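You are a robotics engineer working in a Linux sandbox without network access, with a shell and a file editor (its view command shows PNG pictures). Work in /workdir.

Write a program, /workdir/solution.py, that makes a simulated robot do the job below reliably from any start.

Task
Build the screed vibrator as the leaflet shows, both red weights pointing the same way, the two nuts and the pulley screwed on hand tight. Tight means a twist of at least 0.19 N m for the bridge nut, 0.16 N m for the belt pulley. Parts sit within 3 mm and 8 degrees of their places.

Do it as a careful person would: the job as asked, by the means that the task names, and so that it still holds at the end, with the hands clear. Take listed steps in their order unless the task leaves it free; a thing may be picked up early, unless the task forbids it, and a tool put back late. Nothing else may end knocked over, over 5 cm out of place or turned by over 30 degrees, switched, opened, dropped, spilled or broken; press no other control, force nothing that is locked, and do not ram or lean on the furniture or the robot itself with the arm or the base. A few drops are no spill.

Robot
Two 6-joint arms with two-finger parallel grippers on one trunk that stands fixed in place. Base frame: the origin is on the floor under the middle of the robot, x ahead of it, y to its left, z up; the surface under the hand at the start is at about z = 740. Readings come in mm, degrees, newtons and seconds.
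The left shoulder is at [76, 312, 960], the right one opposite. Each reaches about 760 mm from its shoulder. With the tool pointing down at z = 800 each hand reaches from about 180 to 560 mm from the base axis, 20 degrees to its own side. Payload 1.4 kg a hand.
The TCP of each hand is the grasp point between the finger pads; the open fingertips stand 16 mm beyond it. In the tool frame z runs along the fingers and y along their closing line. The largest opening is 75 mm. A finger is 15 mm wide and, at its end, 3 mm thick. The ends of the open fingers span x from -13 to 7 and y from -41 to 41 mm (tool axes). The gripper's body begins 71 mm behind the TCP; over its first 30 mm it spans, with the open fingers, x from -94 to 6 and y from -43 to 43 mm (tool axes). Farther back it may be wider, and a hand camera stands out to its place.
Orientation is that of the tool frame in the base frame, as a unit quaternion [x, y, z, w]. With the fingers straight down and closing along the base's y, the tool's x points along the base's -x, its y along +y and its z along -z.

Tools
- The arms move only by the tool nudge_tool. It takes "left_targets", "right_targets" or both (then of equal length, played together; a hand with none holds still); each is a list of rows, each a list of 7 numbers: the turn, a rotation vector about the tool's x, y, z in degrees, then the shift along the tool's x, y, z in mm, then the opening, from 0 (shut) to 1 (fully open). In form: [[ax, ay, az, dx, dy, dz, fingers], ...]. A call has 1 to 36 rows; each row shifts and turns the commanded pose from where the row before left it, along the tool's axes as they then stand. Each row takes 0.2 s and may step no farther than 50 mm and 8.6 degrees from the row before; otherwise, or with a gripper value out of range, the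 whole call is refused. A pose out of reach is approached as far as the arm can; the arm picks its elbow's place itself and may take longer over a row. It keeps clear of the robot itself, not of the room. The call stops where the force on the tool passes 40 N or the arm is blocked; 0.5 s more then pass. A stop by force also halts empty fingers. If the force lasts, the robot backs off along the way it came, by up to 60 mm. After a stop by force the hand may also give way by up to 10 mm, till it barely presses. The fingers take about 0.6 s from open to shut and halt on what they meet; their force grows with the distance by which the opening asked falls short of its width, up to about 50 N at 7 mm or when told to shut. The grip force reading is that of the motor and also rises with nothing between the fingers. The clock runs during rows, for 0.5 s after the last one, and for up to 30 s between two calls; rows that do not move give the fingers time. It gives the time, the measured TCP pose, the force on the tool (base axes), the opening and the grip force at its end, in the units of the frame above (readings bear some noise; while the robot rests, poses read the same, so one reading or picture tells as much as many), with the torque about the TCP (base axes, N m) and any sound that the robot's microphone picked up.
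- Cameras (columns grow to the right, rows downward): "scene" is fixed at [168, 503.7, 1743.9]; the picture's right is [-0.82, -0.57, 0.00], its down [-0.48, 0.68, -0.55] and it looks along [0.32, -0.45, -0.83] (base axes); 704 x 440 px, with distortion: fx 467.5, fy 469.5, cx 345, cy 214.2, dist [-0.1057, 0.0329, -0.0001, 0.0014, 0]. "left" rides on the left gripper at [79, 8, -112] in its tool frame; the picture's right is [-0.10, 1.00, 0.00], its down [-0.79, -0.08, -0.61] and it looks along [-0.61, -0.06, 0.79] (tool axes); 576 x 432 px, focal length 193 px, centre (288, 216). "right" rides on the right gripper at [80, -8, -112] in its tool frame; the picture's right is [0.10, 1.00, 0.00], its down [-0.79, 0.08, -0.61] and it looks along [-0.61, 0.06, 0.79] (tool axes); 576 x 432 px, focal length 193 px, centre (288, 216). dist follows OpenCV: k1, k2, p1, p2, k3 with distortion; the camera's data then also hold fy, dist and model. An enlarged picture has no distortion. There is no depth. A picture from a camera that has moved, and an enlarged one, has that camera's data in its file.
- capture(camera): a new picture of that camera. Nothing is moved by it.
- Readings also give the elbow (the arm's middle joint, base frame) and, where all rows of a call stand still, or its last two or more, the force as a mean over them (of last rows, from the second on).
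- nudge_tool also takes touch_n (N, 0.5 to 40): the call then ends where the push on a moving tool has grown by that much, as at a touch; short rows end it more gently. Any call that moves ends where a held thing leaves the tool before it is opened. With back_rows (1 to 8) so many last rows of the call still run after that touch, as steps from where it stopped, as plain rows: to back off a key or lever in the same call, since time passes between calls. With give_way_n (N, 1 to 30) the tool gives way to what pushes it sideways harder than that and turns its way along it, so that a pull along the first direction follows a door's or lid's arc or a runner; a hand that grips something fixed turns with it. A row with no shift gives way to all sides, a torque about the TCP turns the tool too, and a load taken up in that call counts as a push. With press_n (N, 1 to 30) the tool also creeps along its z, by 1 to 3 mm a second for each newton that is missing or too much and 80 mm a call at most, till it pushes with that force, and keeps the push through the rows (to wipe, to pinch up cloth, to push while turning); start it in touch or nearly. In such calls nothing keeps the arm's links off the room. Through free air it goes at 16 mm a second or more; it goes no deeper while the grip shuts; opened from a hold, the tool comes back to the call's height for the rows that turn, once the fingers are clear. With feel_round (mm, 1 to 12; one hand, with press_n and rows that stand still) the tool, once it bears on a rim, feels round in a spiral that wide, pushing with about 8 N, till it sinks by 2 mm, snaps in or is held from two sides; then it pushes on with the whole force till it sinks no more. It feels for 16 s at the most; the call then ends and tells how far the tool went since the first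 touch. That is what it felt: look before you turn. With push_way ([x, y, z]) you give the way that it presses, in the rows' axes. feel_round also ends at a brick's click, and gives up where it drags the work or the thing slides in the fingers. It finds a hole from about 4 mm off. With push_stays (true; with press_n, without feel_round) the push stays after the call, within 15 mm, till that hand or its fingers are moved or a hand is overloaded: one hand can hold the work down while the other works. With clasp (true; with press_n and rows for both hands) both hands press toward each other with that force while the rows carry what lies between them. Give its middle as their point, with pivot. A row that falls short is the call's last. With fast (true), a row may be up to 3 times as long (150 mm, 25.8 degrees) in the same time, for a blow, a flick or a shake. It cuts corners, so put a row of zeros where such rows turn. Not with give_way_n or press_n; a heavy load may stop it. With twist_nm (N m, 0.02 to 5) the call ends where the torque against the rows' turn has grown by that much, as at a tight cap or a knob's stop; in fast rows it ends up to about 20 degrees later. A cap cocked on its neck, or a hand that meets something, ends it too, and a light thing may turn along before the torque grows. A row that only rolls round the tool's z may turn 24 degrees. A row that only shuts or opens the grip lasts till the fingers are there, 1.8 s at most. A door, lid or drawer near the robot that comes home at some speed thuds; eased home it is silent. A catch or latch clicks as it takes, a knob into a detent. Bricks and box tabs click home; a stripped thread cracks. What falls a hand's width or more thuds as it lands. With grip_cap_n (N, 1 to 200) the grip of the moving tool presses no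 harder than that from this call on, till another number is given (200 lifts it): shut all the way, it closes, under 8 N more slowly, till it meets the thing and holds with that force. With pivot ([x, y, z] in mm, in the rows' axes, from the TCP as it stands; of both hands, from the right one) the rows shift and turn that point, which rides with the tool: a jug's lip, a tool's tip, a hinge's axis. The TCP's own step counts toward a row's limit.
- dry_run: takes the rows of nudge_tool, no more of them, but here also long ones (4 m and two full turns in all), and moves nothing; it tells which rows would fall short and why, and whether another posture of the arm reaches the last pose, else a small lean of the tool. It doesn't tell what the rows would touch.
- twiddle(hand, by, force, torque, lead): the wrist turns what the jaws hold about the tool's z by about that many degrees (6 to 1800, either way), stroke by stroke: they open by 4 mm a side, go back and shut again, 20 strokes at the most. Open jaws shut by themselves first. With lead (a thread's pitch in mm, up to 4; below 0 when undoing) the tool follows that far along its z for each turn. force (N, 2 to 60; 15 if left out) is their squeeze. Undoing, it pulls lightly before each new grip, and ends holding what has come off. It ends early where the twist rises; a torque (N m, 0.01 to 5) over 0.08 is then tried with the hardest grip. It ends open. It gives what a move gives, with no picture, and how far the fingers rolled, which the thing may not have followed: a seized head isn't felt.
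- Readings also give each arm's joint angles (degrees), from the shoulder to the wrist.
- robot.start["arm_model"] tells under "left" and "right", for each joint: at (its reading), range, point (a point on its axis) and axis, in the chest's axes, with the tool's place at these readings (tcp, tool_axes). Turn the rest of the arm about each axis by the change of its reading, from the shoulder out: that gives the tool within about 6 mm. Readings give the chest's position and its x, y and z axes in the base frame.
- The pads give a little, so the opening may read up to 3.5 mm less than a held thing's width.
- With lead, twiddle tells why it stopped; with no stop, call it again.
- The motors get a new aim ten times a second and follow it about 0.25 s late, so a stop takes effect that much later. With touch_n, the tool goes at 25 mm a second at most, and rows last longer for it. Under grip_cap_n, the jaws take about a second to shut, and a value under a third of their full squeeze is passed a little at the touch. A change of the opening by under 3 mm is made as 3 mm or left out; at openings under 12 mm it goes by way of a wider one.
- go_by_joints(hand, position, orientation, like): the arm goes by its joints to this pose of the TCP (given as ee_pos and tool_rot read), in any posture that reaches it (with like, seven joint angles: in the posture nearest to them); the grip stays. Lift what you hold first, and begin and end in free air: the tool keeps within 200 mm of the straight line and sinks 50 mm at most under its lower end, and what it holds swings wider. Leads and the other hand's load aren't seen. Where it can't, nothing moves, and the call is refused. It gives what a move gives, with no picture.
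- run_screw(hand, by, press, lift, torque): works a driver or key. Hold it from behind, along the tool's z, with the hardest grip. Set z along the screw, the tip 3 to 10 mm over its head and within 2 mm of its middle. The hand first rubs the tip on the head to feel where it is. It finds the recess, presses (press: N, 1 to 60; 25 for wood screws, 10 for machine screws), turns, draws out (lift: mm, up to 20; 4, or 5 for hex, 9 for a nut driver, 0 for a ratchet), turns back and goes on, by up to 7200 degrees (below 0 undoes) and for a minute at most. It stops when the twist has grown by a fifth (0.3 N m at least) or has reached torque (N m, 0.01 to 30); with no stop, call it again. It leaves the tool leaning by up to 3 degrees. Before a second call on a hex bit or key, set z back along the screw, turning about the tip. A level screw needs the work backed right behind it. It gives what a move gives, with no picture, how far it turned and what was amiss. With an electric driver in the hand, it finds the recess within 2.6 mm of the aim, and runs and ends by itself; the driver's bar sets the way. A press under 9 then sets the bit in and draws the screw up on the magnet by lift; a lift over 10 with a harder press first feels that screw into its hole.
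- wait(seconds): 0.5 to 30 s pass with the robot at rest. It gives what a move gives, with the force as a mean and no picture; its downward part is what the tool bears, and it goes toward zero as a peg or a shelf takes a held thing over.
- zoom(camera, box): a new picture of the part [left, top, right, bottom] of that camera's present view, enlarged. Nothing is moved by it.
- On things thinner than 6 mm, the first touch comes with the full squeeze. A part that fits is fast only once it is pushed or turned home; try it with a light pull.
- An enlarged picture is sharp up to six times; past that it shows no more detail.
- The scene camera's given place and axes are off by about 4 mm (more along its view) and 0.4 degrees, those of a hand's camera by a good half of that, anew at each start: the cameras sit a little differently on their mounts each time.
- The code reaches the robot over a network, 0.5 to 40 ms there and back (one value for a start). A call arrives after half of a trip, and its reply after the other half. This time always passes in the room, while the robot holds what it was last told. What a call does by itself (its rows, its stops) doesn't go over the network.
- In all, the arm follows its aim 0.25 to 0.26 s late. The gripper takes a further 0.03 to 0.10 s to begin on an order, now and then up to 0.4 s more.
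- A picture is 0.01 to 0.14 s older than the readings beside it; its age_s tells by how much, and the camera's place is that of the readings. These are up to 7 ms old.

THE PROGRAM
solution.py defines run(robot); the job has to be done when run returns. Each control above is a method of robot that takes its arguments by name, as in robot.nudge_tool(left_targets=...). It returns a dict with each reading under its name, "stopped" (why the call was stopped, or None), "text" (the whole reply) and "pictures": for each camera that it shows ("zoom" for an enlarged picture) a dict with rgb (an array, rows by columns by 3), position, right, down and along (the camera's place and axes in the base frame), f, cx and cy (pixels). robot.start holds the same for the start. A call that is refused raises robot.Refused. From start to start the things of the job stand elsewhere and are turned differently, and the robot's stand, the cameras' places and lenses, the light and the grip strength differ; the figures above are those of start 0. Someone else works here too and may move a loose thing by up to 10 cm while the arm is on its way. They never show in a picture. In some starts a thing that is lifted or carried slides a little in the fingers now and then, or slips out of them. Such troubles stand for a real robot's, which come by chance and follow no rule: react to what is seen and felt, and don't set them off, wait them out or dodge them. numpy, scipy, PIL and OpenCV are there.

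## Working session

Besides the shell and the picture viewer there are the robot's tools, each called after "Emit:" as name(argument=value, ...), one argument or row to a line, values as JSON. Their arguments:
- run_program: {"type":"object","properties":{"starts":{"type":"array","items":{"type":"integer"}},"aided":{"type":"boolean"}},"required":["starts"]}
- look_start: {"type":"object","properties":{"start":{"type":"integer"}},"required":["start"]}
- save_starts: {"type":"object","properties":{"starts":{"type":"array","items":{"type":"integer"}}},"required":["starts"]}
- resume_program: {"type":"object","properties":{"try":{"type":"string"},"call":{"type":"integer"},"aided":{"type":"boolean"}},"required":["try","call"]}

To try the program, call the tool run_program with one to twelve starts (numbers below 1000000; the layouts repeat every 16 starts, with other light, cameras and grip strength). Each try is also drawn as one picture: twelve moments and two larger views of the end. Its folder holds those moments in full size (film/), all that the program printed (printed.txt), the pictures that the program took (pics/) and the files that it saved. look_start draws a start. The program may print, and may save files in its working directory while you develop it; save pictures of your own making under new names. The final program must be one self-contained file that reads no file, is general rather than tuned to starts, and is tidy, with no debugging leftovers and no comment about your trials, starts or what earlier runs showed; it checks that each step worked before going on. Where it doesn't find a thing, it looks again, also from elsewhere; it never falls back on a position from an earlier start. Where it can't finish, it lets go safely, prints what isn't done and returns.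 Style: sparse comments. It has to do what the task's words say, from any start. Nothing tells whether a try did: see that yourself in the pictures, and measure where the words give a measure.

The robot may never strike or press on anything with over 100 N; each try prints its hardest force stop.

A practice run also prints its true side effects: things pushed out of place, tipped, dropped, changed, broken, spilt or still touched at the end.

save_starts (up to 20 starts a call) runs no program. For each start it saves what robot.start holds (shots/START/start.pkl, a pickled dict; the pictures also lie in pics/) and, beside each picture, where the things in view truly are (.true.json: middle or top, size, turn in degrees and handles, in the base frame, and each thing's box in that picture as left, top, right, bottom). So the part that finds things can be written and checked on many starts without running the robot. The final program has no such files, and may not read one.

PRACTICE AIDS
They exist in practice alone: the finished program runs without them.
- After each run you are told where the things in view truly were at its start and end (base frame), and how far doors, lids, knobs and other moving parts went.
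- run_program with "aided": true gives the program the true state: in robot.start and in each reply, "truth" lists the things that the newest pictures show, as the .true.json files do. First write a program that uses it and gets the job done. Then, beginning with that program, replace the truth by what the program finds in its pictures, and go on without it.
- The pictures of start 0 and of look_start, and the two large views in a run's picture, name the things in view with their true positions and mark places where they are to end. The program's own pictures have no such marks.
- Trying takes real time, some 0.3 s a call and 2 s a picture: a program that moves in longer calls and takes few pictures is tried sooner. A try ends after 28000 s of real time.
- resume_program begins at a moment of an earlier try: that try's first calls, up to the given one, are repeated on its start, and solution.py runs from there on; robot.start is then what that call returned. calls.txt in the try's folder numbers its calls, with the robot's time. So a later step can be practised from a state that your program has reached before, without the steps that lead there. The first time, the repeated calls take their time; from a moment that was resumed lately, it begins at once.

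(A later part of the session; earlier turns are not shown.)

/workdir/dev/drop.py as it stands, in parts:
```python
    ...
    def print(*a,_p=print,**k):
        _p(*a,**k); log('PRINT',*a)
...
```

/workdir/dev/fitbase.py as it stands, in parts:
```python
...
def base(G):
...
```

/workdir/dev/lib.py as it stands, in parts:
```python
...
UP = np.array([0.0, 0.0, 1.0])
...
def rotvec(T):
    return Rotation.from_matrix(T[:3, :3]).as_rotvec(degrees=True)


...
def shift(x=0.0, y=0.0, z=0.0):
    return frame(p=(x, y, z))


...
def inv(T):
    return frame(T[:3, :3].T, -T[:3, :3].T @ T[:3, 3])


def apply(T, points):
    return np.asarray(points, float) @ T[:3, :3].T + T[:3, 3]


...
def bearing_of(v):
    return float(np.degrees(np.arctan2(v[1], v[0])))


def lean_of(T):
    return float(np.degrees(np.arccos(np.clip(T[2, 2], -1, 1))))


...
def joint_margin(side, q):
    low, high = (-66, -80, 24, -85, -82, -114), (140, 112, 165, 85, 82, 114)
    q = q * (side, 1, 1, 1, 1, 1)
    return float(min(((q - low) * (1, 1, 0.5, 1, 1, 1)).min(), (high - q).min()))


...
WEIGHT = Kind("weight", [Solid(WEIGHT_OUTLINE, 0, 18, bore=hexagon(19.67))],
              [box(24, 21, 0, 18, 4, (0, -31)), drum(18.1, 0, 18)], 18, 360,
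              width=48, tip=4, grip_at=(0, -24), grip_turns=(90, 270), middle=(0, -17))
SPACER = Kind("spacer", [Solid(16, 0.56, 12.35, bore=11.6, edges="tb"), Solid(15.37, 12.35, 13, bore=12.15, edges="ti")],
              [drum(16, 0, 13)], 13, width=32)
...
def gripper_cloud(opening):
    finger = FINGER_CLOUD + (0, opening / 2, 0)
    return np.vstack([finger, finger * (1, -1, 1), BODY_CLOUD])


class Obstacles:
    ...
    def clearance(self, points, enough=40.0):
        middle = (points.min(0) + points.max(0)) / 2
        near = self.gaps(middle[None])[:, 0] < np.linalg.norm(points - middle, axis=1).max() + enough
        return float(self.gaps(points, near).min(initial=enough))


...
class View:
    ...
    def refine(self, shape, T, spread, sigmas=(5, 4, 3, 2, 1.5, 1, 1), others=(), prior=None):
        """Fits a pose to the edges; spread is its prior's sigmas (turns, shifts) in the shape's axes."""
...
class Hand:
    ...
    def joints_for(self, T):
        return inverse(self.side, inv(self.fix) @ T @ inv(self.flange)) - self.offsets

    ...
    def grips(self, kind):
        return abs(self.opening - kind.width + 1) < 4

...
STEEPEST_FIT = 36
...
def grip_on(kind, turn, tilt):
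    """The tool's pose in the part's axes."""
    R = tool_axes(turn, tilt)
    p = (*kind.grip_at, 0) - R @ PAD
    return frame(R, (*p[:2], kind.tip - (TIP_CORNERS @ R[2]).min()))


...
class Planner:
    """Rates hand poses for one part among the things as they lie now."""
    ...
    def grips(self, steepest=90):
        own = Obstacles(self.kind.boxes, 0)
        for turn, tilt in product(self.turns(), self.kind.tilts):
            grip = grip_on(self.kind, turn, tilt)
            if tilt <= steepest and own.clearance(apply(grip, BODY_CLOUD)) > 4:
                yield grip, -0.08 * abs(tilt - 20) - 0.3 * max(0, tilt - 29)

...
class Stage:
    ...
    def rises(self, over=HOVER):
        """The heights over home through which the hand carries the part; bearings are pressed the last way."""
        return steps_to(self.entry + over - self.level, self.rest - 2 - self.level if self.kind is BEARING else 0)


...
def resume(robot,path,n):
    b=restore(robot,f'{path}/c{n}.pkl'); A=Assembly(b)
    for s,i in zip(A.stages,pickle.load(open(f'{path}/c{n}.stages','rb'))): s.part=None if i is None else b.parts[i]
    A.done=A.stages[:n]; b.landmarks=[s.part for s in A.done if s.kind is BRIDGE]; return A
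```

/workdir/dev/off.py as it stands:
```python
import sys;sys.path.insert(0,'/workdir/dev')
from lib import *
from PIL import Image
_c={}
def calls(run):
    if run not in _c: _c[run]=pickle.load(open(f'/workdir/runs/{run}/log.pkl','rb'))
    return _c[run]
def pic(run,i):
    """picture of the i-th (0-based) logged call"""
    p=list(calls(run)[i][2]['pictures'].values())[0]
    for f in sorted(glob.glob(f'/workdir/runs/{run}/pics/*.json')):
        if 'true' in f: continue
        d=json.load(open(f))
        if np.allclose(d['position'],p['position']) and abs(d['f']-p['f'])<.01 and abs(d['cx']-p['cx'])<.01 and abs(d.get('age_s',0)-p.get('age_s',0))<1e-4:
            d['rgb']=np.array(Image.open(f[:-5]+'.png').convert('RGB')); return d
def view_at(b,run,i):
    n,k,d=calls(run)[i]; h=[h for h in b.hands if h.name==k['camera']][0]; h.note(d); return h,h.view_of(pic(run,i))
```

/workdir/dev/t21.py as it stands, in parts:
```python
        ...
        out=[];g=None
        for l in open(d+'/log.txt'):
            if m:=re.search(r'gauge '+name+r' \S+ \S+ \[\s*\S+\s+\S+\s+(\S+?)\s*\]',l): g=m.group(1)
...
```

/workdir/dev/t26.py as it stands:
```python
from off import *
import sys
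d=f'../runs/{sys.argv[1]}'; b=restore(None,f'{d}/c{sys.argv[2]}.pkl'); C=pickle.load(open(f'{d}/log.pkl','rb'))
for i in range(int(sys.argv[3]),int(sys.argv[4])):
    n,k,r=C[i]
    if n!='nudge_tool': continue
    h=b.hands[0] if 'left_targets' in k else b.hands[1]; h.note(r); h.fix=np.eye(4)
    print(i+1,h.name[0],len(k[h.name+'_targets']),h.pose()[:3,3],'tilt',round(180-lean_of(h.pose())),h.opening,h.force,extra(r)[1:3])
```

```bash
cd /workdir && cat src/e_bench.py
```

```text
# ---------------------------------------------------------------- what is where

@dataclass(eq=False)
class Part:
    kind: Kind
    pose: np.ndarray
    state: str = "loose"         # loose, held, fitted, lost or fixture
    grip: np.ndarray = None      # the tool's pose in its axes, as planned
    in_hand: np.ndarray = None   # its pose in the tool's axes, as measured
    quality: float = 1.0         # of the fit that identified it
    perched: bool = False        # lies on the base or on another thing, maybe aslant

    def middle(self):
        return apply(self.pose, (*self.kind.middle, self.kind.height / 2))

    def boxes(self):
        return [(self.pose @ T, half, radius) for T, half, radius in self.kind.boxes]


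ROBOT_BOXES = [box(130, 402, 700, 880, at=(52, 0)), drum(45, 860, 1800),
               *(box(138, 36, 700, 900, 12, (52, 396 * s)) for s in (-1, 1)),
               *(drum(50, 860, 1010, (60, 300 * s)) for s in (-1, 1))]
ROUTES = (None, 999), (320, 999), (260, 999), (320, 25), (260, 25)    # reach to draw in to, and upright rise before that


def posture(side, swing, reach, height, tilt):
    """Joint angles with the TCP that far from the shoulder, at that height over the bench."""
    p = shoulder(side) * (1, 1, 0) + rz(swing) @ (reach, 0, NOMINAL_BENCH + height)
    return inverse(side, frame(tool_axes(swing, tilt), p))


def yellow(rgb):
    r, g, b = cv2.GaussianBlur(rgb, (0, 0), 1).astype(float).transpose(2, 0, 1) + 1
    return (b < 0.3 * r) & (g > 0.6 * r) & (g < 0.95 * r) & (r > 70)


class Bench:
    """Knows the base, the parts and the obstacles, and moves the hands among them."""

    def __init__(self, robot):
        self.robot = robot
        self.hands = [Hand(robot, name) for name in SIDE]
        self.base, self.level = None, NOMINAL_BENCH
        self.parts, self.clutter, self.sightings = [], [], []
        self.landmarks = []   # fitted parts that have become one with the base
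        self.ground = None    # lines around the bench top
        self.failures = []    # hand poses at which something went wrong

    def obstacles(self, without=(), robot=True):
        boxes = self.clutter + ROBOT_BOXES * robot
        for part in [self.base, *self.parts]:
            if part and part.state not in ("held", "lost") and part not in without:
                boxes += part.boxes()
        return Obstacles(boxes, self.level)

    def supports(self, points, margin):
        return (points[:, :2] @ self.ground[:, :2].T + self.ground[:, 2]).max(1) < -margin

    def grounded(self, pose):
        return shift(z=self.level - pose[2, 3]) @ pose

    def height_to_clear(self, pose):
        """How far a thing at this pose has to rise to be above the studs and the shaft, if it is on the base."""
        x, y, z = apply(inv(self.base.pose), pose[:3, 3])
        return SHAFT_TOP + 20 - z if abs(x) < 30 and abs(y) < 95 else 0.0

    def screens(self, view, without=()):
        """The things that may hide others in this view."""
        into = inv(view.hand.camera(view))
        return [(p.kind.shape, into @ p.pose) for p in [self.base, *self.parts]
                if p and p.state not in ("held", "lost") and p not in without and view.meets(apply(into, p.middle()), p.kind.bulk)]

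    # ---- calibration

    def calibrate(self):
        """Fits the joint offsets and the base's pose to all sightings of the base."""
        yaw0, origin = bearing_of(self.base.pose[:, 0]), self.base.pose[:3, 3].copy()
        spread = np.tile([2.5] * 6 + [0.25] * 3 + [0.8] * 3, 2)

        def adopt(x):
            self.base.pose, self.level = frame(rz(yaw0 + x[3]), origin + x[:3]), origin[2] + x[2]
            for hand, v in zip(self.hands, x[4:].reshape(2, 12)):
                hand.offsets, hand.flange, hand.fix = v[:6], frame(rot(v[6:9]), v[9:]), np.eye(4)

        def misses(x):
            adopt(x)
            out = [x[4:] / spread, [(self.level - NOMINAL_BENCH) / 4]]
            for hand, joints, seen in self.sightings:
                E = inv(self.base.pose) @ hand.model(joints) @ hand.eye @ seen
                out += [np.degrees([E[2, 1], E[0, 2], E[1, 0]]) / 0.2, E[:3, 3] / 1.2]
            return np.concatenate(out)

        x = np.r_[np.zeros(4), np.ravel([np.r_[h.offsets, rotvec(h.flange), h.flange[:3, 3]] for h in self.hands])]
        fit = least_squares(misses, x, loss="soft_l1", f_scale=2.0, max_nfev=25, ftol=1e-4, x_scale="jac")
        adopt(fit.x)
        log("cal", len(self.sightings), self.base.pose[:3, 3], bearing_of(self.base.pose[:, 0]), fit.fun[25:].std())  #DBG

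    def spot_base(self):
        """The biggest yellow patch on the bench."""
        best, cell = (5000.0, None), 4.0
        x, y = np.meshgrid(np.arange(-100, 900, cell), np.arange(-900, 900, cell))
        ground = np.dstack([x, y, np.full(x.shape, NOMINAL_BENCH + 12)])
        near = np.hypot(x - 60, abs(y) - 300) < 680
        for swing, tilt in ((-15, 28), (25, 28), (-15, 12), (25, 12), (60, 20)):
            for hand in self.hands:
                hand.swing([posture(hand.side, swing * hand.side, 290, 330, tilt)])
                view = hand.zoom(0, 0, 576)
                X = apply(inv(hand.camera(view)), ground)
                mask = (view.sample(view.pixels(X), yellow(view.rgb).astype(np.uint8)) > 0) & view.covers(X) & near
                mask = cv2.morphologyEx(mask.astype(np.uint8), cv2.MORPH_CLOSE, np.ones((5, 5)))
                count, labels = cv2.connectedComponents(mask)
                for label in range(1, count):
                    if (labels == label).sum() * cell ** 2 > best[0]:
                        best = (labels == label).sum() * cell ** 2, ground[labels == label].mean(0)
                self.park(hand)
            log("yellow", swing, tilt, best)  #DBG
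            if best[0] > 14000:
                break
        if best[1] is None:
            raise Trouble("the base plate is not in sight")
        return best[1] * (1, 1, 0) + NOMINAL_BENCH * UP

    def viewpoint(self, hand, point, turn, tilt, roll, height):
        """Joints that bring the point into the free part of the picture, or None."""
        radial = bearing_of(point - shoulder(hand.side))
        for more in range(0, 46, 5):
            R = tool_axes(radial + turn * (1 - more / 60), tilt + more) @ rx(roll)
            ray = R @ (-0.26, 0, 0.97)
            eye = R @ hand.eye[:3, 3]
            if ray[2] > -0.35:
                break
            T = frame(R, point - eye + ray * (height + eye[2]) / ray[2])
            far = norm((T[:3, 3] - shoulder(hand.side))[:2]) > 215
            if hand.margin(T) > 4 and far and Obstacles(ROBOT_BOXES, 0).clearance(apply(T, BODY_CLOUD)) > 30:
                return hand.joints_for(T)
        return None

    def sight_base(self, hand, radius, turns, lifts):
        view = hand.look(self.base.pose[:3, 3] + 35 * UP, 105 + radius / 2)
        guess = inv(hand.camera(view)) @ self.base.pose
        fit = view.locate(BASE, guess, radius, (6, 6, 10, 30, 30, 30), turns, lifts, cell=2.2, count=4)
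        log("base", hand.name, fit.quality, fit.seen)  #DBG
        keep("base", view, BASE.shape, fit.pose)  #DBG
        if fit.quality < 0.58 or fit.seen < 0.5:
            return False
        if not self.sightings:
            T = hand.camera(view) @ fit.pose
            if T[:2, 0] @ T[:2, 3] < 0:
                fit.pose, T = fit.pose @ spin(180), T @ spin(180)
            self.base.pose = frame(rz(bearing_of(T[:, 0])), T[:3, 3])
        self.sightings.append((hand, view.joints, fit.pose))
        self.calibrate()
        return True

    def get_bearings(self):
        for hand in self.hands:
            hand.set_jaws(FULL_OPENING)
        self.base = Part(BASE, shift(*self.spot_base()), "fixture")
        views = [(0, 15, 0, 210), (35, 15, 0, 190), (-35, 15, 0, 190), (0, -5, 0, 190), (0, 38, 0, 180),
                 (15, 20, 22, 230), (-15, 20, -22, 230), (0, 10, 0, 280)]
        for hand in sorted(self.hands, key=lambda h: norm(shoulder(h.side) - self.base.pose[:3, 3])):
            good, knows_fingers = 0, False
            for spec in views:
                joints = self.viewpoint(hand, self.base.pose[:3, 3], *spec)
                if joints is None:
                    continue
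                hand.swing([joints])
                knows_fingers = knows_fingers or hand.find_fingers()
                turns = range(0, 180, 5) if not self.sightings else range(-8, 9, 4) if good < 2 else (-2, 2)
                good += self.sight_base(hand, 90 if good == 0 else 35, turns, (-24, -12, 0, 12, 24) if good < 2 else (-8, 0, 8))
                if good == 7:
                    break
            self.park(hand)
        if len(self.sightings) < 3:
            raise Trouble("the base plate could not be measured")

    def orient(self, hand, share=0.1):
        """Corrects the hand's pose by a picture of the base, if that share of it is in view."""
        view = hand.look(self.base.pose[:3, 3] + 45 * UP, 105)
        fixture = replace(BASE, shape=BASE.shape + [Moved(body, inv(self.base.pose) @ part.pose)
                                                    for part in self.landmarks for body in part.kind.shape])
        others, spread = self.screens(view, [self.base, *self.landmarks]), (2, 2, 2, 6, 6, 6)
        guess = inv(hand.camera(view)) @ self.base.pose
        fit = view.refine(fixture.shape, guess, spread, others=others)
        if fit.quality < 0.65:
            wider = view.locate(fixture, guess, 15, spread, (-2, 0, 2), (-5, 0, 5), 1.5, others)
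            fit = wider if wider.quality > fit.quality + 0.03 else fit
        keep("orient", view, fixture.shape, fit.pose, others)  #DBG
        log("orient", fit.quality, fit.seen, (inv(guess) @ fit.pose)[:3, 3], rotvec(inv(guess) @ fit.pose))  #DBG
        correction = norm((fit.pose - guess)[:3, 3])
        if fit.quality < np.interp(correction, (4, 12), (0.5, 0.64)) or fit.seen < share:
            return False
        hand.fix = self.base.pose @ inv(hand.model(view.joints) @ hand.eye @ fit.pose)
        return True

    # ---- moving about

    def cloud(self, hand):
        points = gripper_cloud(hand.opening)
        return np.vstack([points, apply(hand.held.in_hand, hand.held.kind.surface)]) if hand.held else points

    def raised(self, hand, joints, rise, reach=np.inf):
        """The posture with the tool higher up and within a reach, drawn in or tilted as far as the joints need it."""
        T = forward(hand.side, joints)
        inward, least = -rz(joints[0])[:, 0], max(0, norm((T[:3, 3] - shoulder(hand.side))[:2]) - reach)
        for back in least + np.arange(0, 80, 5):
            q = inverse(hand.side, shift(*(rise * UP + back * inward)) @ T)
            if q[2] > 28:
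                break
        q[3] = min(q[3], 84)
        return q

    def travel(self, hand, joints):
        """Goes to a posture over the lowest route that is clear."""
        for other in self.hands:
            if other is not hand:
                self.park(other)
        self.route(hand, joints)

    def route(self, hand, joints):
        obstacles, cloud = self.obstacles(), self.cloud(hand)
        start = inverse(hand.side, hand.reading)

        def gap(q):
            points = apply(hand.model(q), cloud)
            return min(obstacles.clearance(points), points[:, 2].min() - self.level)

        def slack(waypoints):
            worst = np.inf
            for a, b in zip([start, *waypoints], waypoints):
                n = int(max(abs(b - a)[:3].max() / 2.5, abs(b - a).max() / 6)) + 1
                for i in range(1, n + 1):
                    q = a + (b - a) * i / n
                    room, wanted = gap(q), min(28, *(g - 2 + 0.5 * abs(q - end).max() for end, g in ends))
                    worst = min(worst, room - min(wanted, 18), (room - wanted) / 2)
                    if worst < best[0]:
                        return worst
            return worst

        ends, best = [(q, gap(q)) for q in (start, joints)], (-np.inf, None)
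        heights = [hand.model(q)[2, 3] - self.level for q in (start, joints)]
        for (reach, steep), level in product(ROUTES, (0, 90, 130, 175, 220, 270, 320)):
            rises = [(q, max(0, level - h)) for q, h in zip((start, joints), heights)]
            legs = [[self.raised(hand, q, min(rise, steep))] if rise > 5 else [] for q, rise in rises]
            inner = [self.raised(hand, q, rise, reach) for q, rise in rises if reach]
            waypoints = [*legs[0], *inner, *legs[1], joints]
            if all(joint_margin(hand.side, q) > 0 for q in inner):
                best = max(best, (slack(waypoints), waypoints), key=lambda b: b[0])
            if best[0] >= 0 or best[0] > -3 and level == 320:
                break
        if best[0] < -12:
            self.failures.append((hand, hand.model(joints)))
            raise Trouble("there is no clear way for the arm")
        load = hand.load() if hand.held else 0
        log("route", level, reach, best[0], "load", load)  #DBG
        if hand.swing([hand.leaning(q, PAD, load * UP) for q in best[1]]):
            raise Trouble("the arm was stopped on its way")

    def park(self, hand):
        if not hand.parked:
            joints = posture(hand.side, 75 * hand.side, 260, 320, 15)
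            self.route(hand, joints)
            hand.parked = True
```

```bash
cd /workdir && cat dev/dbg.py dev/full.py build.py && sed -n 1,400p src/b_shapes.py | tail -150
```

```text
# ======== development only ========
import pickle, os, time, glob, json
np.set_printoptions(precision=2,suppress=True,linewidth=170)
def draw(view,shape,T,im=None,scale=1.5,others=(),col=None):
    if im is None: im=cv2.resize(view.rgb,None,fx=scale,fy=scale,interpolation=cv2.INTER_CUBIC)
    P,D,_=view.edges(shape,T,others)
    if len(P):
        X=apply(T,P); uv=view.pixels(X); n=(view.pixels(X+.2*D@T[:3,:3].T)-uv)[:,::-1]*(1,-1); n/=np.linalg.norm(n,axis=1)[:,None]+1e-9
        d,w=view.match(uv,n,1.)
        for p,q in zip((uv+.5)*scale-.5,w): cv2.circle(im,tuple(np.round(p*16).astype(int)),14,col or ((0,255,0) if q>.3 else (255,0,255)),-1,cv2.LINE_AA,4)
    return im
T0=time.time(); CALLS=[]; KEPT=[0]
QUIET=set()
def log(*a):
    if a[0] in QUIET: return
    print(f'[{len(CALLS)}]',*[(round(x,2) if isinstance(x,float) else x) for x in a],flush=True)
def keep(name,view,shape,T,others=()):
    KEPT[0]+=1
    os.makedirs('k',exist_ok=True)
    cv2.imwrite(f'k/{len(CALLS):04d}_{name}.jpg',draw(view,shape,T,others=others)[...,::-1],[1,88])
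class Rec:
    def __init__(s,robot):
        s.r=robot; s.start=robot.start; s.Refused=robot.Refused; s.truth=robot.start.get('truth')
    def __getattr__(s,n):
        f=getattr(s.r,n)
        def g(**k):
            t=time.time(); r=f(**k)
            d={a:b for a,b in r.items() if a!='pictures'}; d['pictures']={a:{c:x for c,x in b.items() if c!='rgb'} for a,b in r.get('pictures',{}).items()}
            d['real']=time.time()-t; CALLS.append((n,k,d))
            if r.get('truth'): s.truth=r['truth']
            return r
        return g
def savelog(): pickle.dump(CALLS,open('log.pkl','wb'))
def extra(r): return [l for l in r['text'].split('\n') if not l.startswith(('left_','right_','chest','clock')) and 'joints allow' not in l]
KINDS={'sealed bearing':BEARING,'vibrator shaft':SHAFT,'eccentric weight':WEIGHT,'brass spacer':SPACER,'bearing bridge':BRIDGE,'bridge nut':NUT,'belt pulley':PULLEY,'shaft block':BLOCK}
def from_truth(t):
    k=KINDS[t['name']]
    return Part(k,frame(rz(t['yaw']+(30 if k is NUT else 0)),(*t['centre'][:2],740))@shift(*np.negative(k.middle)))
def seed(b,truth):
    b.parts=[from_truth(t) for t in truth if t['name'] in KINDS]
    if not any(p.kind is BLOCK for p in b.parts): b.parts.append(Part(BLOCK,b.base.pose@shift(80,200)))
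def dump(b,name):
    st=dict(ground=b.ground,base=b.base.pose,level=b.level,clutter=b.clutter,parts=[('lying' if p.kind is LYING_SHAFT else p.kind.name,p.pose,p.state,p.in_hand) for p in b.parts],
      sightings=[(h.name,*r) for h,*r in b.sightings],
      hands=[{**{k:v for k,v in h.__dict__.items() if k not in('robot','held','reply')},'held':b.parts.index(h.held) if h.held else None} for h in b.hands])
    pickle.dump(st,open(f'{name}.pkl','wb')); print(name,len(CALLS),end='; ',flush=True)
def restore(robot,path):
    st=pickle.load(open(path,'rb')); b=Bench.__new__(Bench); b.robot=robot; K={k.name:k for k in KINDS.values()}; K['lying']=LYING_SHAFT
    b.base=Part(BASE,st['base'],'fixture'); b.level=st['level']; b.clutter=st['clutter']
    b.parts=[Part(K[n],p,s,None if i is None else inv(i),i) for n,p,s,i in st['parts']]; b.hands=[]
    for d in st['hands']:
        h=Hand.__new__(Hand); h.__dict__.update(d); h.robot=robot; h.resting=False; h.held=None if d['held'] is None else b.parts[d['held']]; b.hands.append(h)
    b.ground=st.get('ground'); b.failures=[]; b.landmarks=[]
    H={h.name:h for h in b.hands}; b.sightings=[(H[n],*r[:2]) for n,*r in st['sightings']]
    return b
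def tr(robot,name,near=(520,50)):
    c=[t for t in robot.truth or [] if t['name']==name]
    if not c: return None
    t=min(c,key=lambda t:norm(np.array(t['centre'])[:2]-near)); return [*t['centre'],t.get('tilt'),t['yaw']]

def keep_mask(name,view,colours,bench,tried):
    im=view.rgb.copy(); w=colours.wood; im[~w]=(im[~w]*.7+np.array((0,30,70))).astype(np.uint8)
    im=cv2.resize(im,None,fx=1.5,fy=1.5)
    for shape,T in bench.screens(view): draw(view,shape,T,im)
    for uv in tried: cv2.drawMarker(im,tuple((uv*1.5).astype(int)),(255,0,0))
    os.makedirs('k',exist_ok=True); cv2.imwrite(f'k/{len(CALLS):04d}_{name}.jpg',im[...,::-1],[1,85])
def keep_map(sv,name='map'):
    im=np.zeros((*sv.seen.shape,3),np.uint8); im[sv.seen]=(90,90,90); im[sv.bare]=(70,130,170); b=sv.bench
    P=sv.grid.reshape(-1,3)+(b.level+5)*UP
    for boxes,col in ((b.clutter,(0,0,255)),([x for p in [b.base,*b.parts] for x in p.boxes()],(0,255,0))):
        for bx in boxes: im[(Obstacles([bx],0).gaps(P)[0]<0).reshape(sv.seen.shape)]=col
    os.makedirs('k',exist_ok=True); cv2.imwrite(f'k/{name}.png',cv2.resize(im.transpose(1,0,2)[::-1,::-1],None,fx=2,fy=2,interpolation=0))
LOGF=[None]
def log(*a):
    if a[0] in QUIET: return
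    line=' '.join([f'[{len(CALLS)} {time.time()-T0:.0f}s]',*[str(round(x,2) if isinstance(x,float) else x) for x in a]])
    if LOGF[0]: LOGF[0].write(line+'\n'); LOGF[0].flush()
    else: print(line,flush=True)
def checkpoint(A):
    n=len(A.done); b=A.bench
    if b.robot is None: return
    pickle.dump([b.parts.index(s.part) if s.part else None for s in A.stages],open(f'c{n}.stages','wb'))
    dump(b,f'c{n}'); savelog(); log('DONE',n,A.done[-1].name if n else 'survey')
def resume(robot,path,n):
    b=restore(robot,f'{path}/c{n}.pkl'); A=Assembly(b)
    for s,i in zip(A.stages,pickle.load(open(f'{path}/c{n}.stages','rb'))): s.part=None if i is None else b.parts[i]
    A.done=A.stages[:n]; b.landmarks=[s.part for s in A.done if s.kind is BRIDGE]; return A
def run(robot):
    import traceback
    robot=Rec(robot); QUIET.update(['cal','base','yellow','fingers','   try']); LOGF[0]=open('log.txt','w')
    global print
    def print(*a,_p=print,**k):
        _p(*a,**k); log('PRINT',*a)
    A=Assembly(Bench(robot))
    try:
        A.bench.get_bearings(); A.survey.everything(); checkpoint(A)
        A.build()
    except Trouble as t: print('GAVE UP',t)
    except Exception: print(traceback.format_exc()[-900:])
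    try: A.leave()
    finally: savelog(); print('time',round(time.time()-T0))
#!/usr/bin/env python3
"""build.py [main]  : dev build with dev/<main>.py appended;  build.py final : strip #DBG"""
import sys,glob,re,os
os.chdir('/workdir')
src=''.join(open(f).read() for f in sorted(glob.glob('src/*.py')))
mode=sys.argv[1] if len(sys.argv)>1 else 'lib'
open('dev/lib.py','w').write(src+open('dev/dbg.py').read())
if mode=='final':
    src=''.join(l for l in src.splitlines(True) if '#DBG' not in l).rstrip()+'\n'
    open('solution.py','w').write(src)
elif mode!='lib':
    open('solution.py','w').write(src+open('dev/dbg.py').read()+open(f'dev/{mode}.py').read())
    grip_at: tuple = (0, 0)
    grip_turns: tuple = ()   # headings of the hand, in its axes; any if empty
    tilts: tuple = (-16, -8, 8, 15, 22, 29, 36, 42, 48)
    middle: tuple = (0, 0)
    sure: float = 0.62       # quality of a fit that identifies it
    flanks: tuple = ()       # further edges, which help when it is seen from the side

    def __post_init__(self):
        self.surface = np.vstack([body.surface for body in self.shape])
        self.radius = np.hypot(*(self.surface[:, :2] - self.middle).T).max()
        self.bulk = np.linalg.norm(self.surface - (*self.middle, self.height / 2), axis=1).max()


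POST_Y, STUD_TOP, BRIDGE_LEVEL, SEAT_FLOOR = 72.0, 118.7, 89.8, 18.8
SHAFT_LEVEL, SHAFT_TOP = 19.0, 121.0
POSTS = [(0, -POST_Y), (0, POST_Y)]


def base_shape():
    shape = [Solid(rounded(50, 100, 8.6), 0, 11.7, edges="tb", step=4),
             Solid(26.9, 11.7, 24.7, bore=20.35, edges="tbi", step=3),
             Solid(20.35, 11.7, SEAT_FLOOR, bore=10.9, edges="ti", step=3)]
    shape += [Solid(12.1, 11.7, 12.7, at=at, edges="t", step=3) for at in product((-35, 35), (-82, 82))]
    for at in POSTS:
        shape += [Solid(12.9, 17.7, BRIDGE_LEVEL, at=at, edges="ts", step=3),
                  Solid(15.9, 11.7, 12.7, at=at, edges="b", step=4),
                  Solid(7.9, BRIDGE_LEVEL, STUD_TOP - 1.5, at=at, edges="bs", step=2),
                  Solid(6.4, STUD_TOP - 1.5, STUD_TOP, at=at, edges="t", step=2)]
    return shape


def bridge_shape():
    corner = arc(12, 0, 90, 4) + (4, 4)
    arm = np.vstack([corner, [(-54, 16), (-54, -16)], corner[::-1] * (1, -1)])
    shape = [Solid(26.87, 0, 14, bore=12.85, edges="ti", step=2),
             *(Solid(arm * s, 0, 14, bore=8.47, at=(POST_Y * s, 0), edges="ti", step=2) for s in (-1, 1))]
    for body, other in permutations(shape, 2):
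        outside = other.outer.depth(*(body.points[:, :2] - other.at).T) < 0
        body.points, body.ways = body.points[outside], body.ways[outside]
    return shape


WEIGHT_OUTLINE = np.vstack([[(24, -11.8)], arc(18.07, 30, 150, 7), [(-24, -11.8)], arc(52, 242.5, 297.5, 9)])
SIXTHS = tuple(range(0, 360, 60))

BASE = Kind("base", base_shape(),
            [box(50, 100, 0, 13, 8), drum(27, 0, 24.7), *(drum(7, 0, 22, at) for at in product((-35, 35), (-82, 82))),
             *(drum(13, 0, BRIDGE_LEVEL, at) for at in POSTS), *(drum(8, 0, STUD_TOP, at) for at in POSTS)], 11.7, 180)
BEARING = Kind("bearing",
               [Solid(20, 0, 11.15, bore=8.7, edges="t", step=2), Solid(18.86, 11.15, 12, bore=9.3, edges="t", step=2),
                Solid(16.75, 11.9, 12, bore=12.03, edges="ti"), Solid(11.5, 11.15, 12, bore=9.28, edges="i")],
               [drum(20, 0, 12)], 12, width=40, tip=5, flanks=(Solid(20, 0.85, 11.15, edges="bs", step=2),))
SHAFT = Kind("shaft",
             [Solid(8.35, 0, 12, edges=""), Solid(15, 12, 17.2, edges="t"), Solid(14.3, 17.2, 17.9, edges=""),
              Solid(hexagon(19.1), 17.9, 69.1, edges="tbs"), Solid(8.35, 69.1, 89.8, edges="tbs"),
              Solid(5.9, 90.8, 100.5, edges="s"), Solid(4.42, 100.5, 102, edges="t")],
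             [drum(15, 0, 18), drum(11, 0, 69), drum(8.5, 0, 102)], 102, 60, width=19.1, tip=52, grip_turns=SIXTHS,
             tilts=(8, 15, 22, 29, 36, 44, 52, 60), sure=0.55)
LAID_DOWN = frame(ry(95), (0, 0, 11.5)) @ shift(z=-58)
LYING_SHAFT = Kind("shaft",
                   [Moved(body, LAID_DOWN) for body in
                    (Solid(8.35, 0.8, 12, edges="bs"), Solid(15, 12, 17.2, edges="tbs"), Solid(10.7, 17.9, 69.1, edges="s"),
                     Solid(8.35, 69.1, 89.8, edges="ts"), Solid(5.9, 90.8, 101, edges="ts"))],
                   [(LAID_DOWN @ T, half, radius) for T, half, radius in SHAFT.boxes], 30, 360,
                   width=20.5, grip_turns=(0, 180), tilts=(-32, -26, 8, 22, 36, 42), middle=(-7, 0), sure=0.58)
WEIGHT = Kind("weight", [Solid(WEIGHT_OUTLINE, 0, 18, bore=hexagon(19.67))],
              [box(24, 21, 0, 18, 4, (0, -31)), drum(18.1, 0, 18)], 18, 360,
              width=48, tip=4, grip_at=(0, -24), grip_turns=(90, 270), middle=(0, -17))
SPACER = Kind("spacer", [Solid(16, 0.56, 12.35, bore=11.6, edges="tb"), Solid(15.37, 12.35, 13, bore=12.15, edges="ti")],
              [drum(16, 0, 13)], 13, width=32)
BRIDGE = Kind("bridge", bridge_shape(), [box(88, 16, 0, 14, 12), drum(27, 0, 14)], 14, 180,
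              width=53.8, grip_turns=tuple(a + b for a in (0, 180) for b in (0, -12, 12, -24, 24)))
NUT = Kind("nut", [Solid(hexagon(24), 0, 13, bore=8.23, edges="ti", step=1)], [drum(13.5, 0, 13)], 13, 60,
           width=24, tip=4, grip_turns=SIXTHS, sure=0.76, flanks=(Solid(hexagon(24), 0, 13, edges="bs"),))
PULLEY = Kind("pulley",
              [Solid(28, 0.4, 4.4, edges="tbs"), Solid(18, 4.4, 15.4, edges=""), Solid(28, 15.4, 19.4, bore=22, edges="bs"),
               Solid(27.5, 19.4, 20, bore=22, edges="ti"), Solid(22, 16, 17, edges=""), Solid(11, 17, 20, bore=6.34, edges="ti")],
              [drum(28, 0, 20)], 20, width=56, tip=2)
BLOCK = Kind("block", [Solid(rounded(40, 40, 4.3), 0, 30, bore=9, edges="tbi", step=2.5)], [box(40, 40, 0, 30)], 30, 90)
PARTS_LIST = {"bearing": 2, "shaft": 1, "weight": 2, "spacer": 1, "bridge": 1, "nut": 2, "pulley": 1}


# ---------------------------------------------------------------- the gripper

FULL_OPENING = 75.0
FINGER_LEVELS = (15.0, -13.0, -37.0, -47.0, -63.0)
FINGER_BACK = (-7.5, -40.0, -68.0, -94.0, -94.0)
FINGER_THICKNESS = (3.0, 7.6, 17.5, 24.0, 34.0)
FINGER_FRONT = 6.2
PAD = np.array([-1.0, 0.0, 9.0])
TIP_CORNERS = np.array(list(product((5.9, -7.4), (-2.8, 2.8), [14.8])))


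def finger_edges(opening):
    corners = np.array([(5.8, 17.2, -36), (5.8, 7.56, -12.7), (5.9, 2.7, 14.6), (5.9, 0, 14.6), (-7.4, 0, 14.6), (-38.1, 0, -29)])
    return [Wire((corners + (0, opening / 2 + 0.1, 0)) * (1, s, 1)) for s in (-1, 1)]


def gripper_hulls(opening):
    sections = [np.array(list(product((back - 1, FINGER_FRONT + 0.5), (opening / 2, opening / 2 + thick + 1), [z + 0.3])))
                for z, back, thick in zip(FINGER_LEVELS, FINGER_BACK, FINGER_THICKNESS)]
    hulls = [Hull(np.vstack([sections[i], sections[j]]) * (1, s, 1)) for i, j in ((0, 1), (1, 4)) for s in (-1, 1)]
    return hulls + [Hull(list(product((-94, 10), (-46, 46), (-62, -104)))), Hull(list(product((-76, -10), (-32, 32), (-104, -240))))]


def shell(xs, ys, zs, step):
    axes = [np.linspace(a, b, int(abs(b - a) / step) + 2) for a, b in (xs, ys, zs)]
    grid = np.array(list(product(*axes)))
    return grid[((grid == grid.min(0)) | (grid == grid.max(0))).any(1)]


def finger_cloud():
    slices = []
    for z in (15, 11, 7, 2, -4, -11, -19, -28, -37, -47, -55):
        back, thick = (np.interp(-z, np.negative(FINGER_LEVELS), v) for v in (FINGER_BACK, FINGER_THICKNESS))
        slices.append(np.c_[np.unique(shell((back, FINGER_FRONT), (0, thick), (0, 0), 7 if z > 0 else 12)[:, :2], axis=0)])
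        slices[-1] = np.c_[slices[-1], np.full(len(slices[-1]), z)]
    return np.vstack(slices)


FINGER_CLOUD = finger_cloud()
BODY_CLOUD = np.vstack([shell((-94, 8), (-43, 43), (-64, -101), 13), shell((-76, -12), (-32, 32), (-110, -250), 33),
                        shell((0, 70), (-8, 8), (-118, -134), 17), shell((72, 100), (-22, 22), (-106, -138), 15)])
ABOVE_TIPS = np.r_[np.tile(FINGER_CLOUD[:, 2] < -10, 2), np.ones(len(BODY_CLOUD), bool)]


def gripper_cloud(opening):
    finger = FINGER_CLOUD + (0, opening / 2, 0)
    return np.vstack([finger, finger * (1, -1, 1), BODY_CLOUD])


class Obstacles:
    def __init__(self, boxes, floor):
        poses, halves, radii = zip(*boxes)
        self.into, self.floor = np.array([inv(T) for T in poses]), floor
        self.half, self.radius = np.array(halves, float)[:, None], np.array(radii, float)[:, None]

    def gaps(self, points, pick=slice(None)):
        into, radius = self.into[pick], self.radius[pick]
        d = abs(points @ into[:, :3, :3].transpose(0, 2, 1) + into[:, None, :3, 3]) - self.half[pick]
        x, y = d[..., 0] + radius, d[..., 1] + radius
        flat = np.hypot(np.maximum(x, 0), np.maximum(y, 0)) + np.minimum(np.maximum(x, y), 0) - radius
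        return np.hypot(np.maximum(flat, 0), np.maximum(d[..., 2], 0)) + np.minimum(np.maximum(flat, d[..., 2]), 0)

    def clearance(self, points, enough=40.0):
        middle = (points.min(0) + points.max(0)) / 2
        near = self.gaps(middle[None])[:, 0] < np.linalg.norm(points - middle, axis=1).max() + enough
        return float(self.gaps(points, near).min(initial=enough))
```

```bash
cd /workdir && for r in 051 052 053; do grep -H "sink" runs/${r}_start*/log.txt | grep -vE " -?[0-9.]+ 4 \[" | sed 's/runs\///; s/\/log.txt//' | cut -c1-150; done | head -60; grep -H -E "stopped|REACH" runs/05[13]_start*/log.txt | cut -c1-200 | head -30
```

```text
051_start42:[767 960s] sink bridge 0.6 5.5 [ 0.02 -0.61  9.26] [-0.03 -0.58  9.  ] [-1.3   0.09  0.14]
051_start42:[770 977s] sink bridge -1.2 7.0 [-0.03 -0.58  9.  ] [-0.09 -0.49  8.95] [-1.35  0.1  -0.2 ]
051_start42:[773 995s] sink bridge 1.2 8.5 [-0.09 -0.49  8.95] [-0.17 -0.81  8.44] [-1.46  0.1   0.24]
051_start42:[776 1017s] sink bridge -1.2 10.0 [-0.17 -0.81  8.44] [-0.32 -0.97  8.6 ] [-1.7   0.17  0.02]
051_start43:[805 1007s] sink bridge 0.6 5.5 [0.01 1.26 9.97] [-0.19  0.35  9.64] [0.19 0.15 0.38]
051_start43:[808 1024s] sink bridge -1.2 7.0 [-0.19  0.35  9.64] [-0.32  0.67  9.59] [ 0.    0.03 -0.21]
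051_start43:[811 1042s] sink bridge 1.2 8.5 [-0.32  0.67  9.59] [-0.26  0.37  9.48] [ 0.1  -0.2   0.43]
051_start43:[815 1061s] sink bridge -1.2 10.0 [-0.26  0.37  9.48] [-0.16  0.71  9.42] [-0.31 -0.46 -0.13]
051_start44:[367 452s] sink shaft 3 9.5 [ 1.39 -0.35  7.56] [ 0.94 -0.33  4.68] [-0.26 -0.31  2.57]
051_start44:[373 468s] sink shaft -6 15.0 [3.   0.68 6.68] [ 0.51 -0.2   0.01] [-0.05 -0.38 -0.51]
051_start45:[740 983s] sink bridge 0.6 5.5 [0.01 0.26 9.82] [-0.32 -0.04  9.68] [-0.34  0.6   0.16]
051_start45:[743 1004s] sink bridge -1.2 7.0 [-0.32 -0.04  9.68] [-0.06 -0.01  9.61] [-0.21  0.64 -0.5 ]
051_start45:[747 1029s] sink bridge 1.2 8.5 [-0.06 -0.01  9.61] [-0.3  -0.43  9.86] [-0.33  0.65  0.36]
051_start45:[750 1049s] sink bridge -1.2 10.0 [-0.3  -0.43  9.86] [-0.69 -0.37  9.16] [-0.43  0.97 -0.37]
051_start46:[700 911s] sink bridge 0.6 5.5 [ 0.05 -1.21  9.18] [-0.15 -0.49  9.05] [ 0.13 -0.49  0.3 ]
051_start46:[703 926s] sink bridge -1.2 7.0 [-0.15 -0.49  9.05] [-0.39 -0.13  8.92] [ 0.34 -0.68 -0.57]
051_start46:[706 943s] sink bridge 1.2 8.5 [-0.39 -0.13  8.92] [0.22 0.31 8.31] [ 0.77 -0.89 -0.14]
051_start46:[709 961s] sink bridge -1.2 10.0 [0.22 0.31 8.31] [ 0.1  -0.32  8.17] [ 0.76 -1.2  -0.45]
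051_start47:[686 900s] sink bridge 0.6 5.5 [-0.56 -0.81  9.66] [-0.66 -0.55  9.67] [-0.09 -0.18  0.42]
051_start47:[689 917s] sink bridge -1.2 7.0 [-0.66 -0.55  9.67] [-0.66 -0.51 10.01] [-0.06 -0.21 -0.24]
051_start47:[692 936s] sink bridge 1.2 8.5 [-0.66 -0.51 10.01] [-0.53 -0.17  9.65] [-0.07 -0.16  0.41]
051_start47:[695 955s] sink bridge -1.2 10.0 [-0.53 -0.17  9.65] [-0.6   0.05  9.48] [ 0.2  -0.21 -0.29]
051_start48:[1119 1366s] sink bridge 0.6 5.5 [ 0.38 -0.86  9.32] [-0.28  0.29  9.84] [0.1  0.08 0.5 ]
051_start48:[1122 1385s] sink bridge -1.2 7.0 [-0.28  0.29  9.84] [-0.06  0.5   9.46] [ 0.28 -0.22 -0.3 ]
051_start48:[1125 1403s] sink bridge 1.2 8.5 [-0.06  0.5   9.46] [-0.18  0.75  9.53] [ 0.56 -0.39  0.26]
051_start48:[1128 1421s] sink bridge -1.2 10.0 [-0.18  0.75  9.53] [0.21 0.2  9.69] [ 0.41 -0.75 -0.45]
051_start49:[304 426s] sink shaft 3 9.5 [-0.41  0.83  8.16] [0.36 0.14 4.54] [-0.38 -0.07  2.21]
051_start49:[310 441s] sink shaft -6 15.0 [0.05 1.15 6.09] [0.21 0.19 1.73] [-0.51 -0.15 -0.83]
051_start49:[315 456s] sink shaft 6 20.5 [-1.15  2.08  5.  ] [ 0.55 -0.07 -0.75] [-0.16 -0.27  2.16]
051_start52:[884 1110s] sink bridge 0.6 5.5 [-0.17  0.36  8.44] [ 0.07 -0.51  7.97] [-1.25  0.4   0.23]
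051_start52:[888 1128s] sink bridge -1.2 7.0 [ 0.07 -0.51  7.97] [-0.1  -0.34  8.13] [-1.36  0.73 -0.28]
051_start52:[891 1144s] sink bridge 1.2 8.5 [-0.1  -0.34  8.13] [-0.17 -0.93  8.15] [-1.92  0.98  0.23]
051_start52:[894 1161s] sink bridge -1.2 10.0 [-0.17 -0.93  8.15] [-0.23 -0.17  7.61] [-1.8   1.23 -0.15]
051_start54:[1125 1509s] sink bridge 0.6 5.5 [0.24 0.53 9.1 ] [ 0.34 -0.05  8.83] [-0.03  0.33  0.15]
051_start54:[1128 1526s] sink bridge -1.2 7.0 [ 0.34 -0.05  8.83] [-0.27 -0.25  8.37] [ 0.01  0.76 -0.38]
051_start54:[1132 1545s] sink bridge 1.2 8.5 [-0.27 -0.25  8.37] [-0.67 -0.12  8.49] [-0.21  0.87  0.11]
051_start54:[1135 1562s] sink bridge -1.2 10.0 [-0.67 -0.12  8.49] [-0.31 -0.1   8.64] [-0.03  1.18 -0.24]
051_start57:[836 1072s] sink bridge 0.6 5.5 [-0.44 -0.08 10.01] [-0.33  0.35  9.93] [ 0.23 -0.5   0.15]
051_start57:[839 1091s] sink bridge -1.2 7.0 [-0.33  0.35  9.93] [-0.18  0.19  9.8 ] [ 0.2  -0.75 -0.54]
051_start57:[842 1109s] sink bridge 1.2 8.5 [-0.18  0.19  9.8 ] [-0.3   0.62  9.68] [ 0.45 -0.71  0.19]
051_start57:[846 1130s] sink bridge -1.2 10.0 [-0.3   0.62  9.68] [-0.52  0.19  9.79] [ 0.34 -0.94 -0.46]
052_start63:[850 1187s] sink bridge 0.6 5.5 [ 0.22  1.9  10.23] [0.28 1.79 9.88] [0.33 0.18 0.25]
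052_start63:[853 1208s] sink bridge -1.2 7.0 [0.28 1.79 9.88] [ 0.23  2.14 10.04] [ 0.47  0.14 -0.2 ]
052_start63:[856 1230s] sink bridge 1.2 8.5 [ 0.23  2.14 10.04] [-0.29  1.86 10.2 ] [0.53 0.18 0.3 ]
052_start63:[1161 1753s] sink bridge 0.6 5.5 [ 0.02  0.4  10.07] [ 0.03  0.12 10.16] [0.7  0.53 0.19]
052_start63:[1164 1774s] sink bridge -1.2 7.0 [ 0.03  0.12 10.16] [-0.04  0.05 10.05] [ 0.67  0.45 -0.24]
052_start63:[1167 1795s] sink bridge 1.2 8.5 [-0.04  0.05 10.05] [-0.24  0.35  9.82] [0.66 0.58 0.33]
052_start63:[1432 2199s] sink bridge 0.6 5.5 [ 0.08  0.08 10.06] [ 0.04 -0.11  9.99] [0.09 0.55 0.22]
052_start63:[1435 2221s] sink bridge -1.2 7.0 [ 0.04 -0.11  9.99] [0.09 0.11 9.76] [ 0.07  0.6  -0.27]
052_start63:[1438 2243s] sink bridge 1.2 8.5 [0.09 0.11 9.76] [ 0.01 -0.1   9.92] [0.18 0.52 0.18]
052_start63:[1861 2769s] sink bridge 0.6 5.5 [-0.44 -1.94  9.99] [-0.17 -1.87 10.24] [-0.72  0.06  0.27]
052_start63:[1865 2794s] sink bridge -1.2 7.0 [-0.17 -1.87 10.24] [-0.17 -2.23  9.74] [-0.79  0.02 -0.14]
052_start63:[1868 2816s] sink bridge 1.2 8.5 [-0.17 -2.23  9.74] [-0.1  -2.27  9.69] [-0.83  0.2   0.34]
052_start64:[835 1070s] sink bridge 0.6 5.5 [ 0.62  0.46 10.45] [-0.33  0.09  8.1 ] [0.34 0.42 0.05]
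052_start64:[841 1091s] sink bridge -1.2 7.0 [-1.76  1.1   8.91] [-0.02  0.46  8.44] [ 0.97  0.86 -0.47]
052_start64:[844 1107s] sink bridge 1.2 8.5 [-0.02  0.46  8.44] [-0.19  0.07  8.44] [ 1.06  1.06 -0.05]
052_start65:[302 450s] sink shaft -6 9.5 [0.53 0.21 6.93] [ 1.22 -0.76  4.3 ] [-0.46 -0.46 -0.47]
052_start65:[308 466s] sink shaft 6 15.0 [1.04 0.2  5.74] [ 1.02 -0.52  1.85] [-0.17 -0.48  2.74]
052_start65:[313 481s] sink shaft -6 20.5 [-0.45  1.81  5.29] [ 0.69  0.21 -1.16] [ 0.07 -0.4  -0.07]
052_start66:[1167 1497s] sink bridge 0.6 5.5 [-0.89 -0.7   9.83] [-0.72 -0.7   9.86] [-0.26  0.28  0.43]
runs/051_start42/log.txt:[1457 2040s] stopped right stopped in row 4 (right hand): the arm was blocked; the commanded pose is now the measured one
runs/051_start43/log.txt:[1540 2096s] stopped left stopped in row 6 (left hand): the arm was blocked; the commanded pose is now the measured one
runs/051_start43/log.txt:[1557 2143s] stopped left stopped in row 6 (left hand): the arm was blocked; the commanded pose is now the measured one
runs/051_start44/log.txt:[1123 1391s] REACH ["left hand out of reach, approached as far as the arm can: row 1 (row 1: the arm can't take that pose from this posture; short by 0.0 mm and 7.0 degrees)"]
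runs/051_start44/log.txt:[1123 1391s] stopped left out of reach
runs/051_start45/log.txt:[539 730s] stopped right stopped in row 25 (right hand): the force on the tool passed its limit at 40 N (the readings are from after th
runs/051_start48/log.txt:[403 559s] stopped right stopped in row 6 (right hand): the held thing left the tool; the commanded pose is now the measured one
runs/051_start48/log.txt:[931 1112s] stopped right stopped in row 7 (right hand): the held thing left the tool; the commanded pose is now the measured one
runs/051_start54/log.txt:[957 1278s] stopped right stopped in row 7 (right hand): the held thing left the tool; the commanded pose is now the measured one
runs/051_start57/log.txt:[359 490s] stopped right stopped in row 5 (right hand): the held thing left the tool; the commanded pose is now the measured one
runs/051_start57/log.txt:[905 1195s] stopped right stopped in row 9 (right hand): the held thing left the tool; the commanded pose is now the measured one
runs/053_start72/log.txt:[339 726s] stopped left stopped in row 31 (left hand): the arm was blocked; the commanded pose is now the measured one
runs/053_start74/log.txt:[586 1041s] stopped right stopped in row 6 (right hand): the held thing left the tool; the commanded pose is now the measured one
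runs/053_start74/log.txt:[608 1071s] stopped right stopped in row 6 (right hand): the held thing left the tool; the commanded pose is now the measured one
runs/053_start74/log.txt:[1458 3015s] stopped right stopped in row 4 (right hand): the arm was blocked; the commanded pose is now the measured one
runs/053_start75/log.txt:[1419 2877s] stopped left stopped in row 15 (left hand): the arm was blocked; the commanded pose is now the measured one
runs/053_start75/log.txt:[1432 2920s] stopped left stopped in row 6 (left hand): the arm was blocked; the commanded pose is now the measured one
```

```bash
cd /workdir/dev && cat > t30.py <<'E'
from off import *
run='053_start72'
A=resume(None,f'/workdir/runs/{run}',3); b=A.bench
st=A.stages[3]
for p in b.parts: print(p.kind.name,p.state,(inv(b.base.pose)@p.pose)[:3,3],rotvec(inv(b.base.pose)@p.pose))
part=[p for p in b.parts if p.kind is SPACER][0]
P=Planner(b,part)
goals=A.goals(st); rises=st.rises(); print(rises)
res=[]
for hand in b.hands:
  for grip,_ in P.grips(STEEPEST_FIT):
    for g in goals[:1]:
        T=g@grip
        q=[hand.joints_for(shift(z=r)@T) for r in (rises[0],rises[-1])]
        m=min(joint_margin(hand.side,x) for x in q)
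        cloud=apply(T,gripper_cloud(32+9))
        rooms=[P.others.clearance(cloud+r*UP,14) for r in rises]
        res.append((min(rooms),m,hand.name,bearing_of(T[:,1])-90,180-lean_of(grip),rooms))
res=[r for r in res if r[1]>0]
for r in sorted(res,key=lambda r:-r[0])[:8]: print(r)
# in-hand pose of weight in picture 322
A2=resume(None,f'/workdir/runs/{run}',2)
b2=A2.bench
for i in (305,321,324,330,337,341):
    h,v=view_at(b2,run,i)
    if i==305:
        ih=inv(grip_on(WEIGHT,90,29))
        best=None
        for t in (90,270):
            ih=inv(grip_on(WEIGHT,t,29))
            f=v.refine(WEIGHT.shape,inv(h.eye)@ih,(3,)*6,(9,7,5,4,3,2,1.5,1,1))
            if best is None or f.quality>best.quality: best=f
        ref=best.pose; print(best.quality)
    else:
        f=v.refine(WEIGHT.shape,ref,(3,)*6,(9,7,5,4,3,2,1.5,1,1))
        E=inv(ref)@f.pose; print(i,f.quality,E[:3,3],rotvec(E),h.force)
E
python3 t30.py; python3 t26.py 053_start72 2 318 349 2>&1 | cut -c1-200 | tail -32
```

```text
block loose [ 77.64 200.28   0.  ] [ 0.    0.   -0.13]
weight fitted [-1.56 -0.91 39.13] [  4.21  -4.05 -89.16]
weight loose [-112.53  -73.44    0.  ] [  0.   -0.  112.8]
nut loose [-116.71  350.5     0.  ] [ 0.   -0.    1.81]
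bearing fitted [-0.07 -0.13 18.53] [  0.24   0.34 -19.83]
nut loose [-129.77   56.      0.  ] [-0.    0.   19.04]
spacer loose [ -0.16 143.56   0.  ] [-0.   -0.    1.12]
pulley loose [-104.12 -350.96    0.  ] [-0.    0.    1.12]
bearing loose [101.01  84.1    0.  ] [-0.   -0.    1.12]
bridge loose [  78.19 -152.81    0.  ] [  0.    0.  153.3]
shaft fitted [ 0.   -0.   18.99] [  1.3   -3.59 -29.74]
(np.float64(0.0), np.float64(18.2), np.float64(36.4), np.float64(54.599999999999994), np.float64(72.8), np.float64(91.0))
(2.1790160323060355, 11.593852741511633, 'right', 9.119006492757364, 22.0, [2.1790160323060355, 9.411061320254959, 11.151147015205291, 11.690970843167833, 14.0, 14.0])
(2.090235608559903, 1.6848705229778833, 'left', -0.8593944375485449, 22.0, [2.090235608559903, 9.41996280683112, 11.165999349373935, 11.717683554068422, 14.0, 14.0])
(2.090235608559903, 9.831554236326582, 'right', -0.8593944375485449, 22.0, [2.090235608559903, 9.41996280683112, 11.165999349373935, 11.717683554068422, 14.0, 14.0])
(2.0331308733906837, 5.180310044386985, 'left', -10.839038765922098, 22.0, [2.0331308733906837, 9.214229133990209, 10.829416619344856, 11.105450402466147, 14.0, 14.0])
(2.0331308733906837, 7.111493703277997, 'right', -10.839038765922098, 22.0, [2.0331308733906837, 9.214229133990209, 10.829416619344856, 11.105450402466147, 14.0, 14.0])
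(2.013978187279346, 10.74206303695183, 'left', 9.119006492757364, 29.0, [2.013978187279346, 9.417940932139103, 11.073582367129067, 11.674108954252869, 14.0, 14.0])
(2.013978187279346, 20.251759051126243, 'right', 9.119006492757364, 29.0, [2.013978187279346, 9.417940932139103, 11.073582367129067, 11.674108954252869, 14.0, 14.0])
(1.9178241015299877, 14.307204340686372, 'left', -0.8593944375485449, 29.0, [1.9178241015299877, 9.426833903960429, 11.088538989959236, 11.700964792640935, 14.0, 14.0])
0.8655407623354663
321 0.6946894243480807 [-0.07 -0.04 -4.4 ] [-0.29  0.25 -0.06] [-0.1  0.4 -1.6]
324 0.6738350843861759 [-0.06  0.17 -4.06] [ 0.65  0.04 -0.  ] [-0.1  0.4 -1.6]
330 0.651457196173863 [-0.01  0.38 -3.89] [ 1.15 -0.03 -0.07] [-0.1  0.4 -1.6]
337 0.6820876150788658 [-0.06  1.64 -0.91] [ 6.56  0.48 -0.21] [-0.1  0.4 -1.6]
341 0.632326939738181 [-0.16  1.8  -0.08] [ 7.67  0.68 -0.07] [-0.1  0.4 -1.6]
319 l 4 [497.99 -12.48 799.32] tilt 29 47.7 [-1.3 -0.1  0.5] []
320 l 6 [497.32 -11.28 799.12] tilt 29 47.7 [-0.8  0.3  4.6] []
323 l 31 [494.84 -13.39 797.41] tilt 28 47.7 [-0.1  1.1 10.1] []
326 l 31 [493.68  -9.75 795.91] tilt 27 47.7 [ 1.1 -0.4 14.8] []
329 l 31 [491.31 -10.46 794.06] tilt 27 47.7 [-1.5  2.3 20.7] []
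332 l 31 [489.16  -5.93 789.05] tilt 26 47.7 [-0.3 -0.5 24.1] []
335 l 31 [485.48  -7.51 785.7 ] tilt 24 47.7 [ 1.2  0.7 30.7] []
339 l 31 [495.72 -10.52 796.77] tilt 27 47.7 [ 0.8  0.1 -0.5] ['stopped in row 31 (left hand): the arm was blocked; the commanded pose is now the measured one']
343 l 6 [491.44  -9.31 794.48] tilt 26 47.7 [ 2.6 -2.4 15.7] []
344 l 6 [495.21 -10.72 797.24] tilt 27 47.7 [ 2.5 -2.7  0.8] []
345 l 2 [492.06  -8.3  795.98] tilt 26 67.7 [-0.4  0.6  1.4] []
346 l 12 [491.97  -8.94 865.43] tilt 25 67.7 [-0.8  0.8 -1.6] []
```

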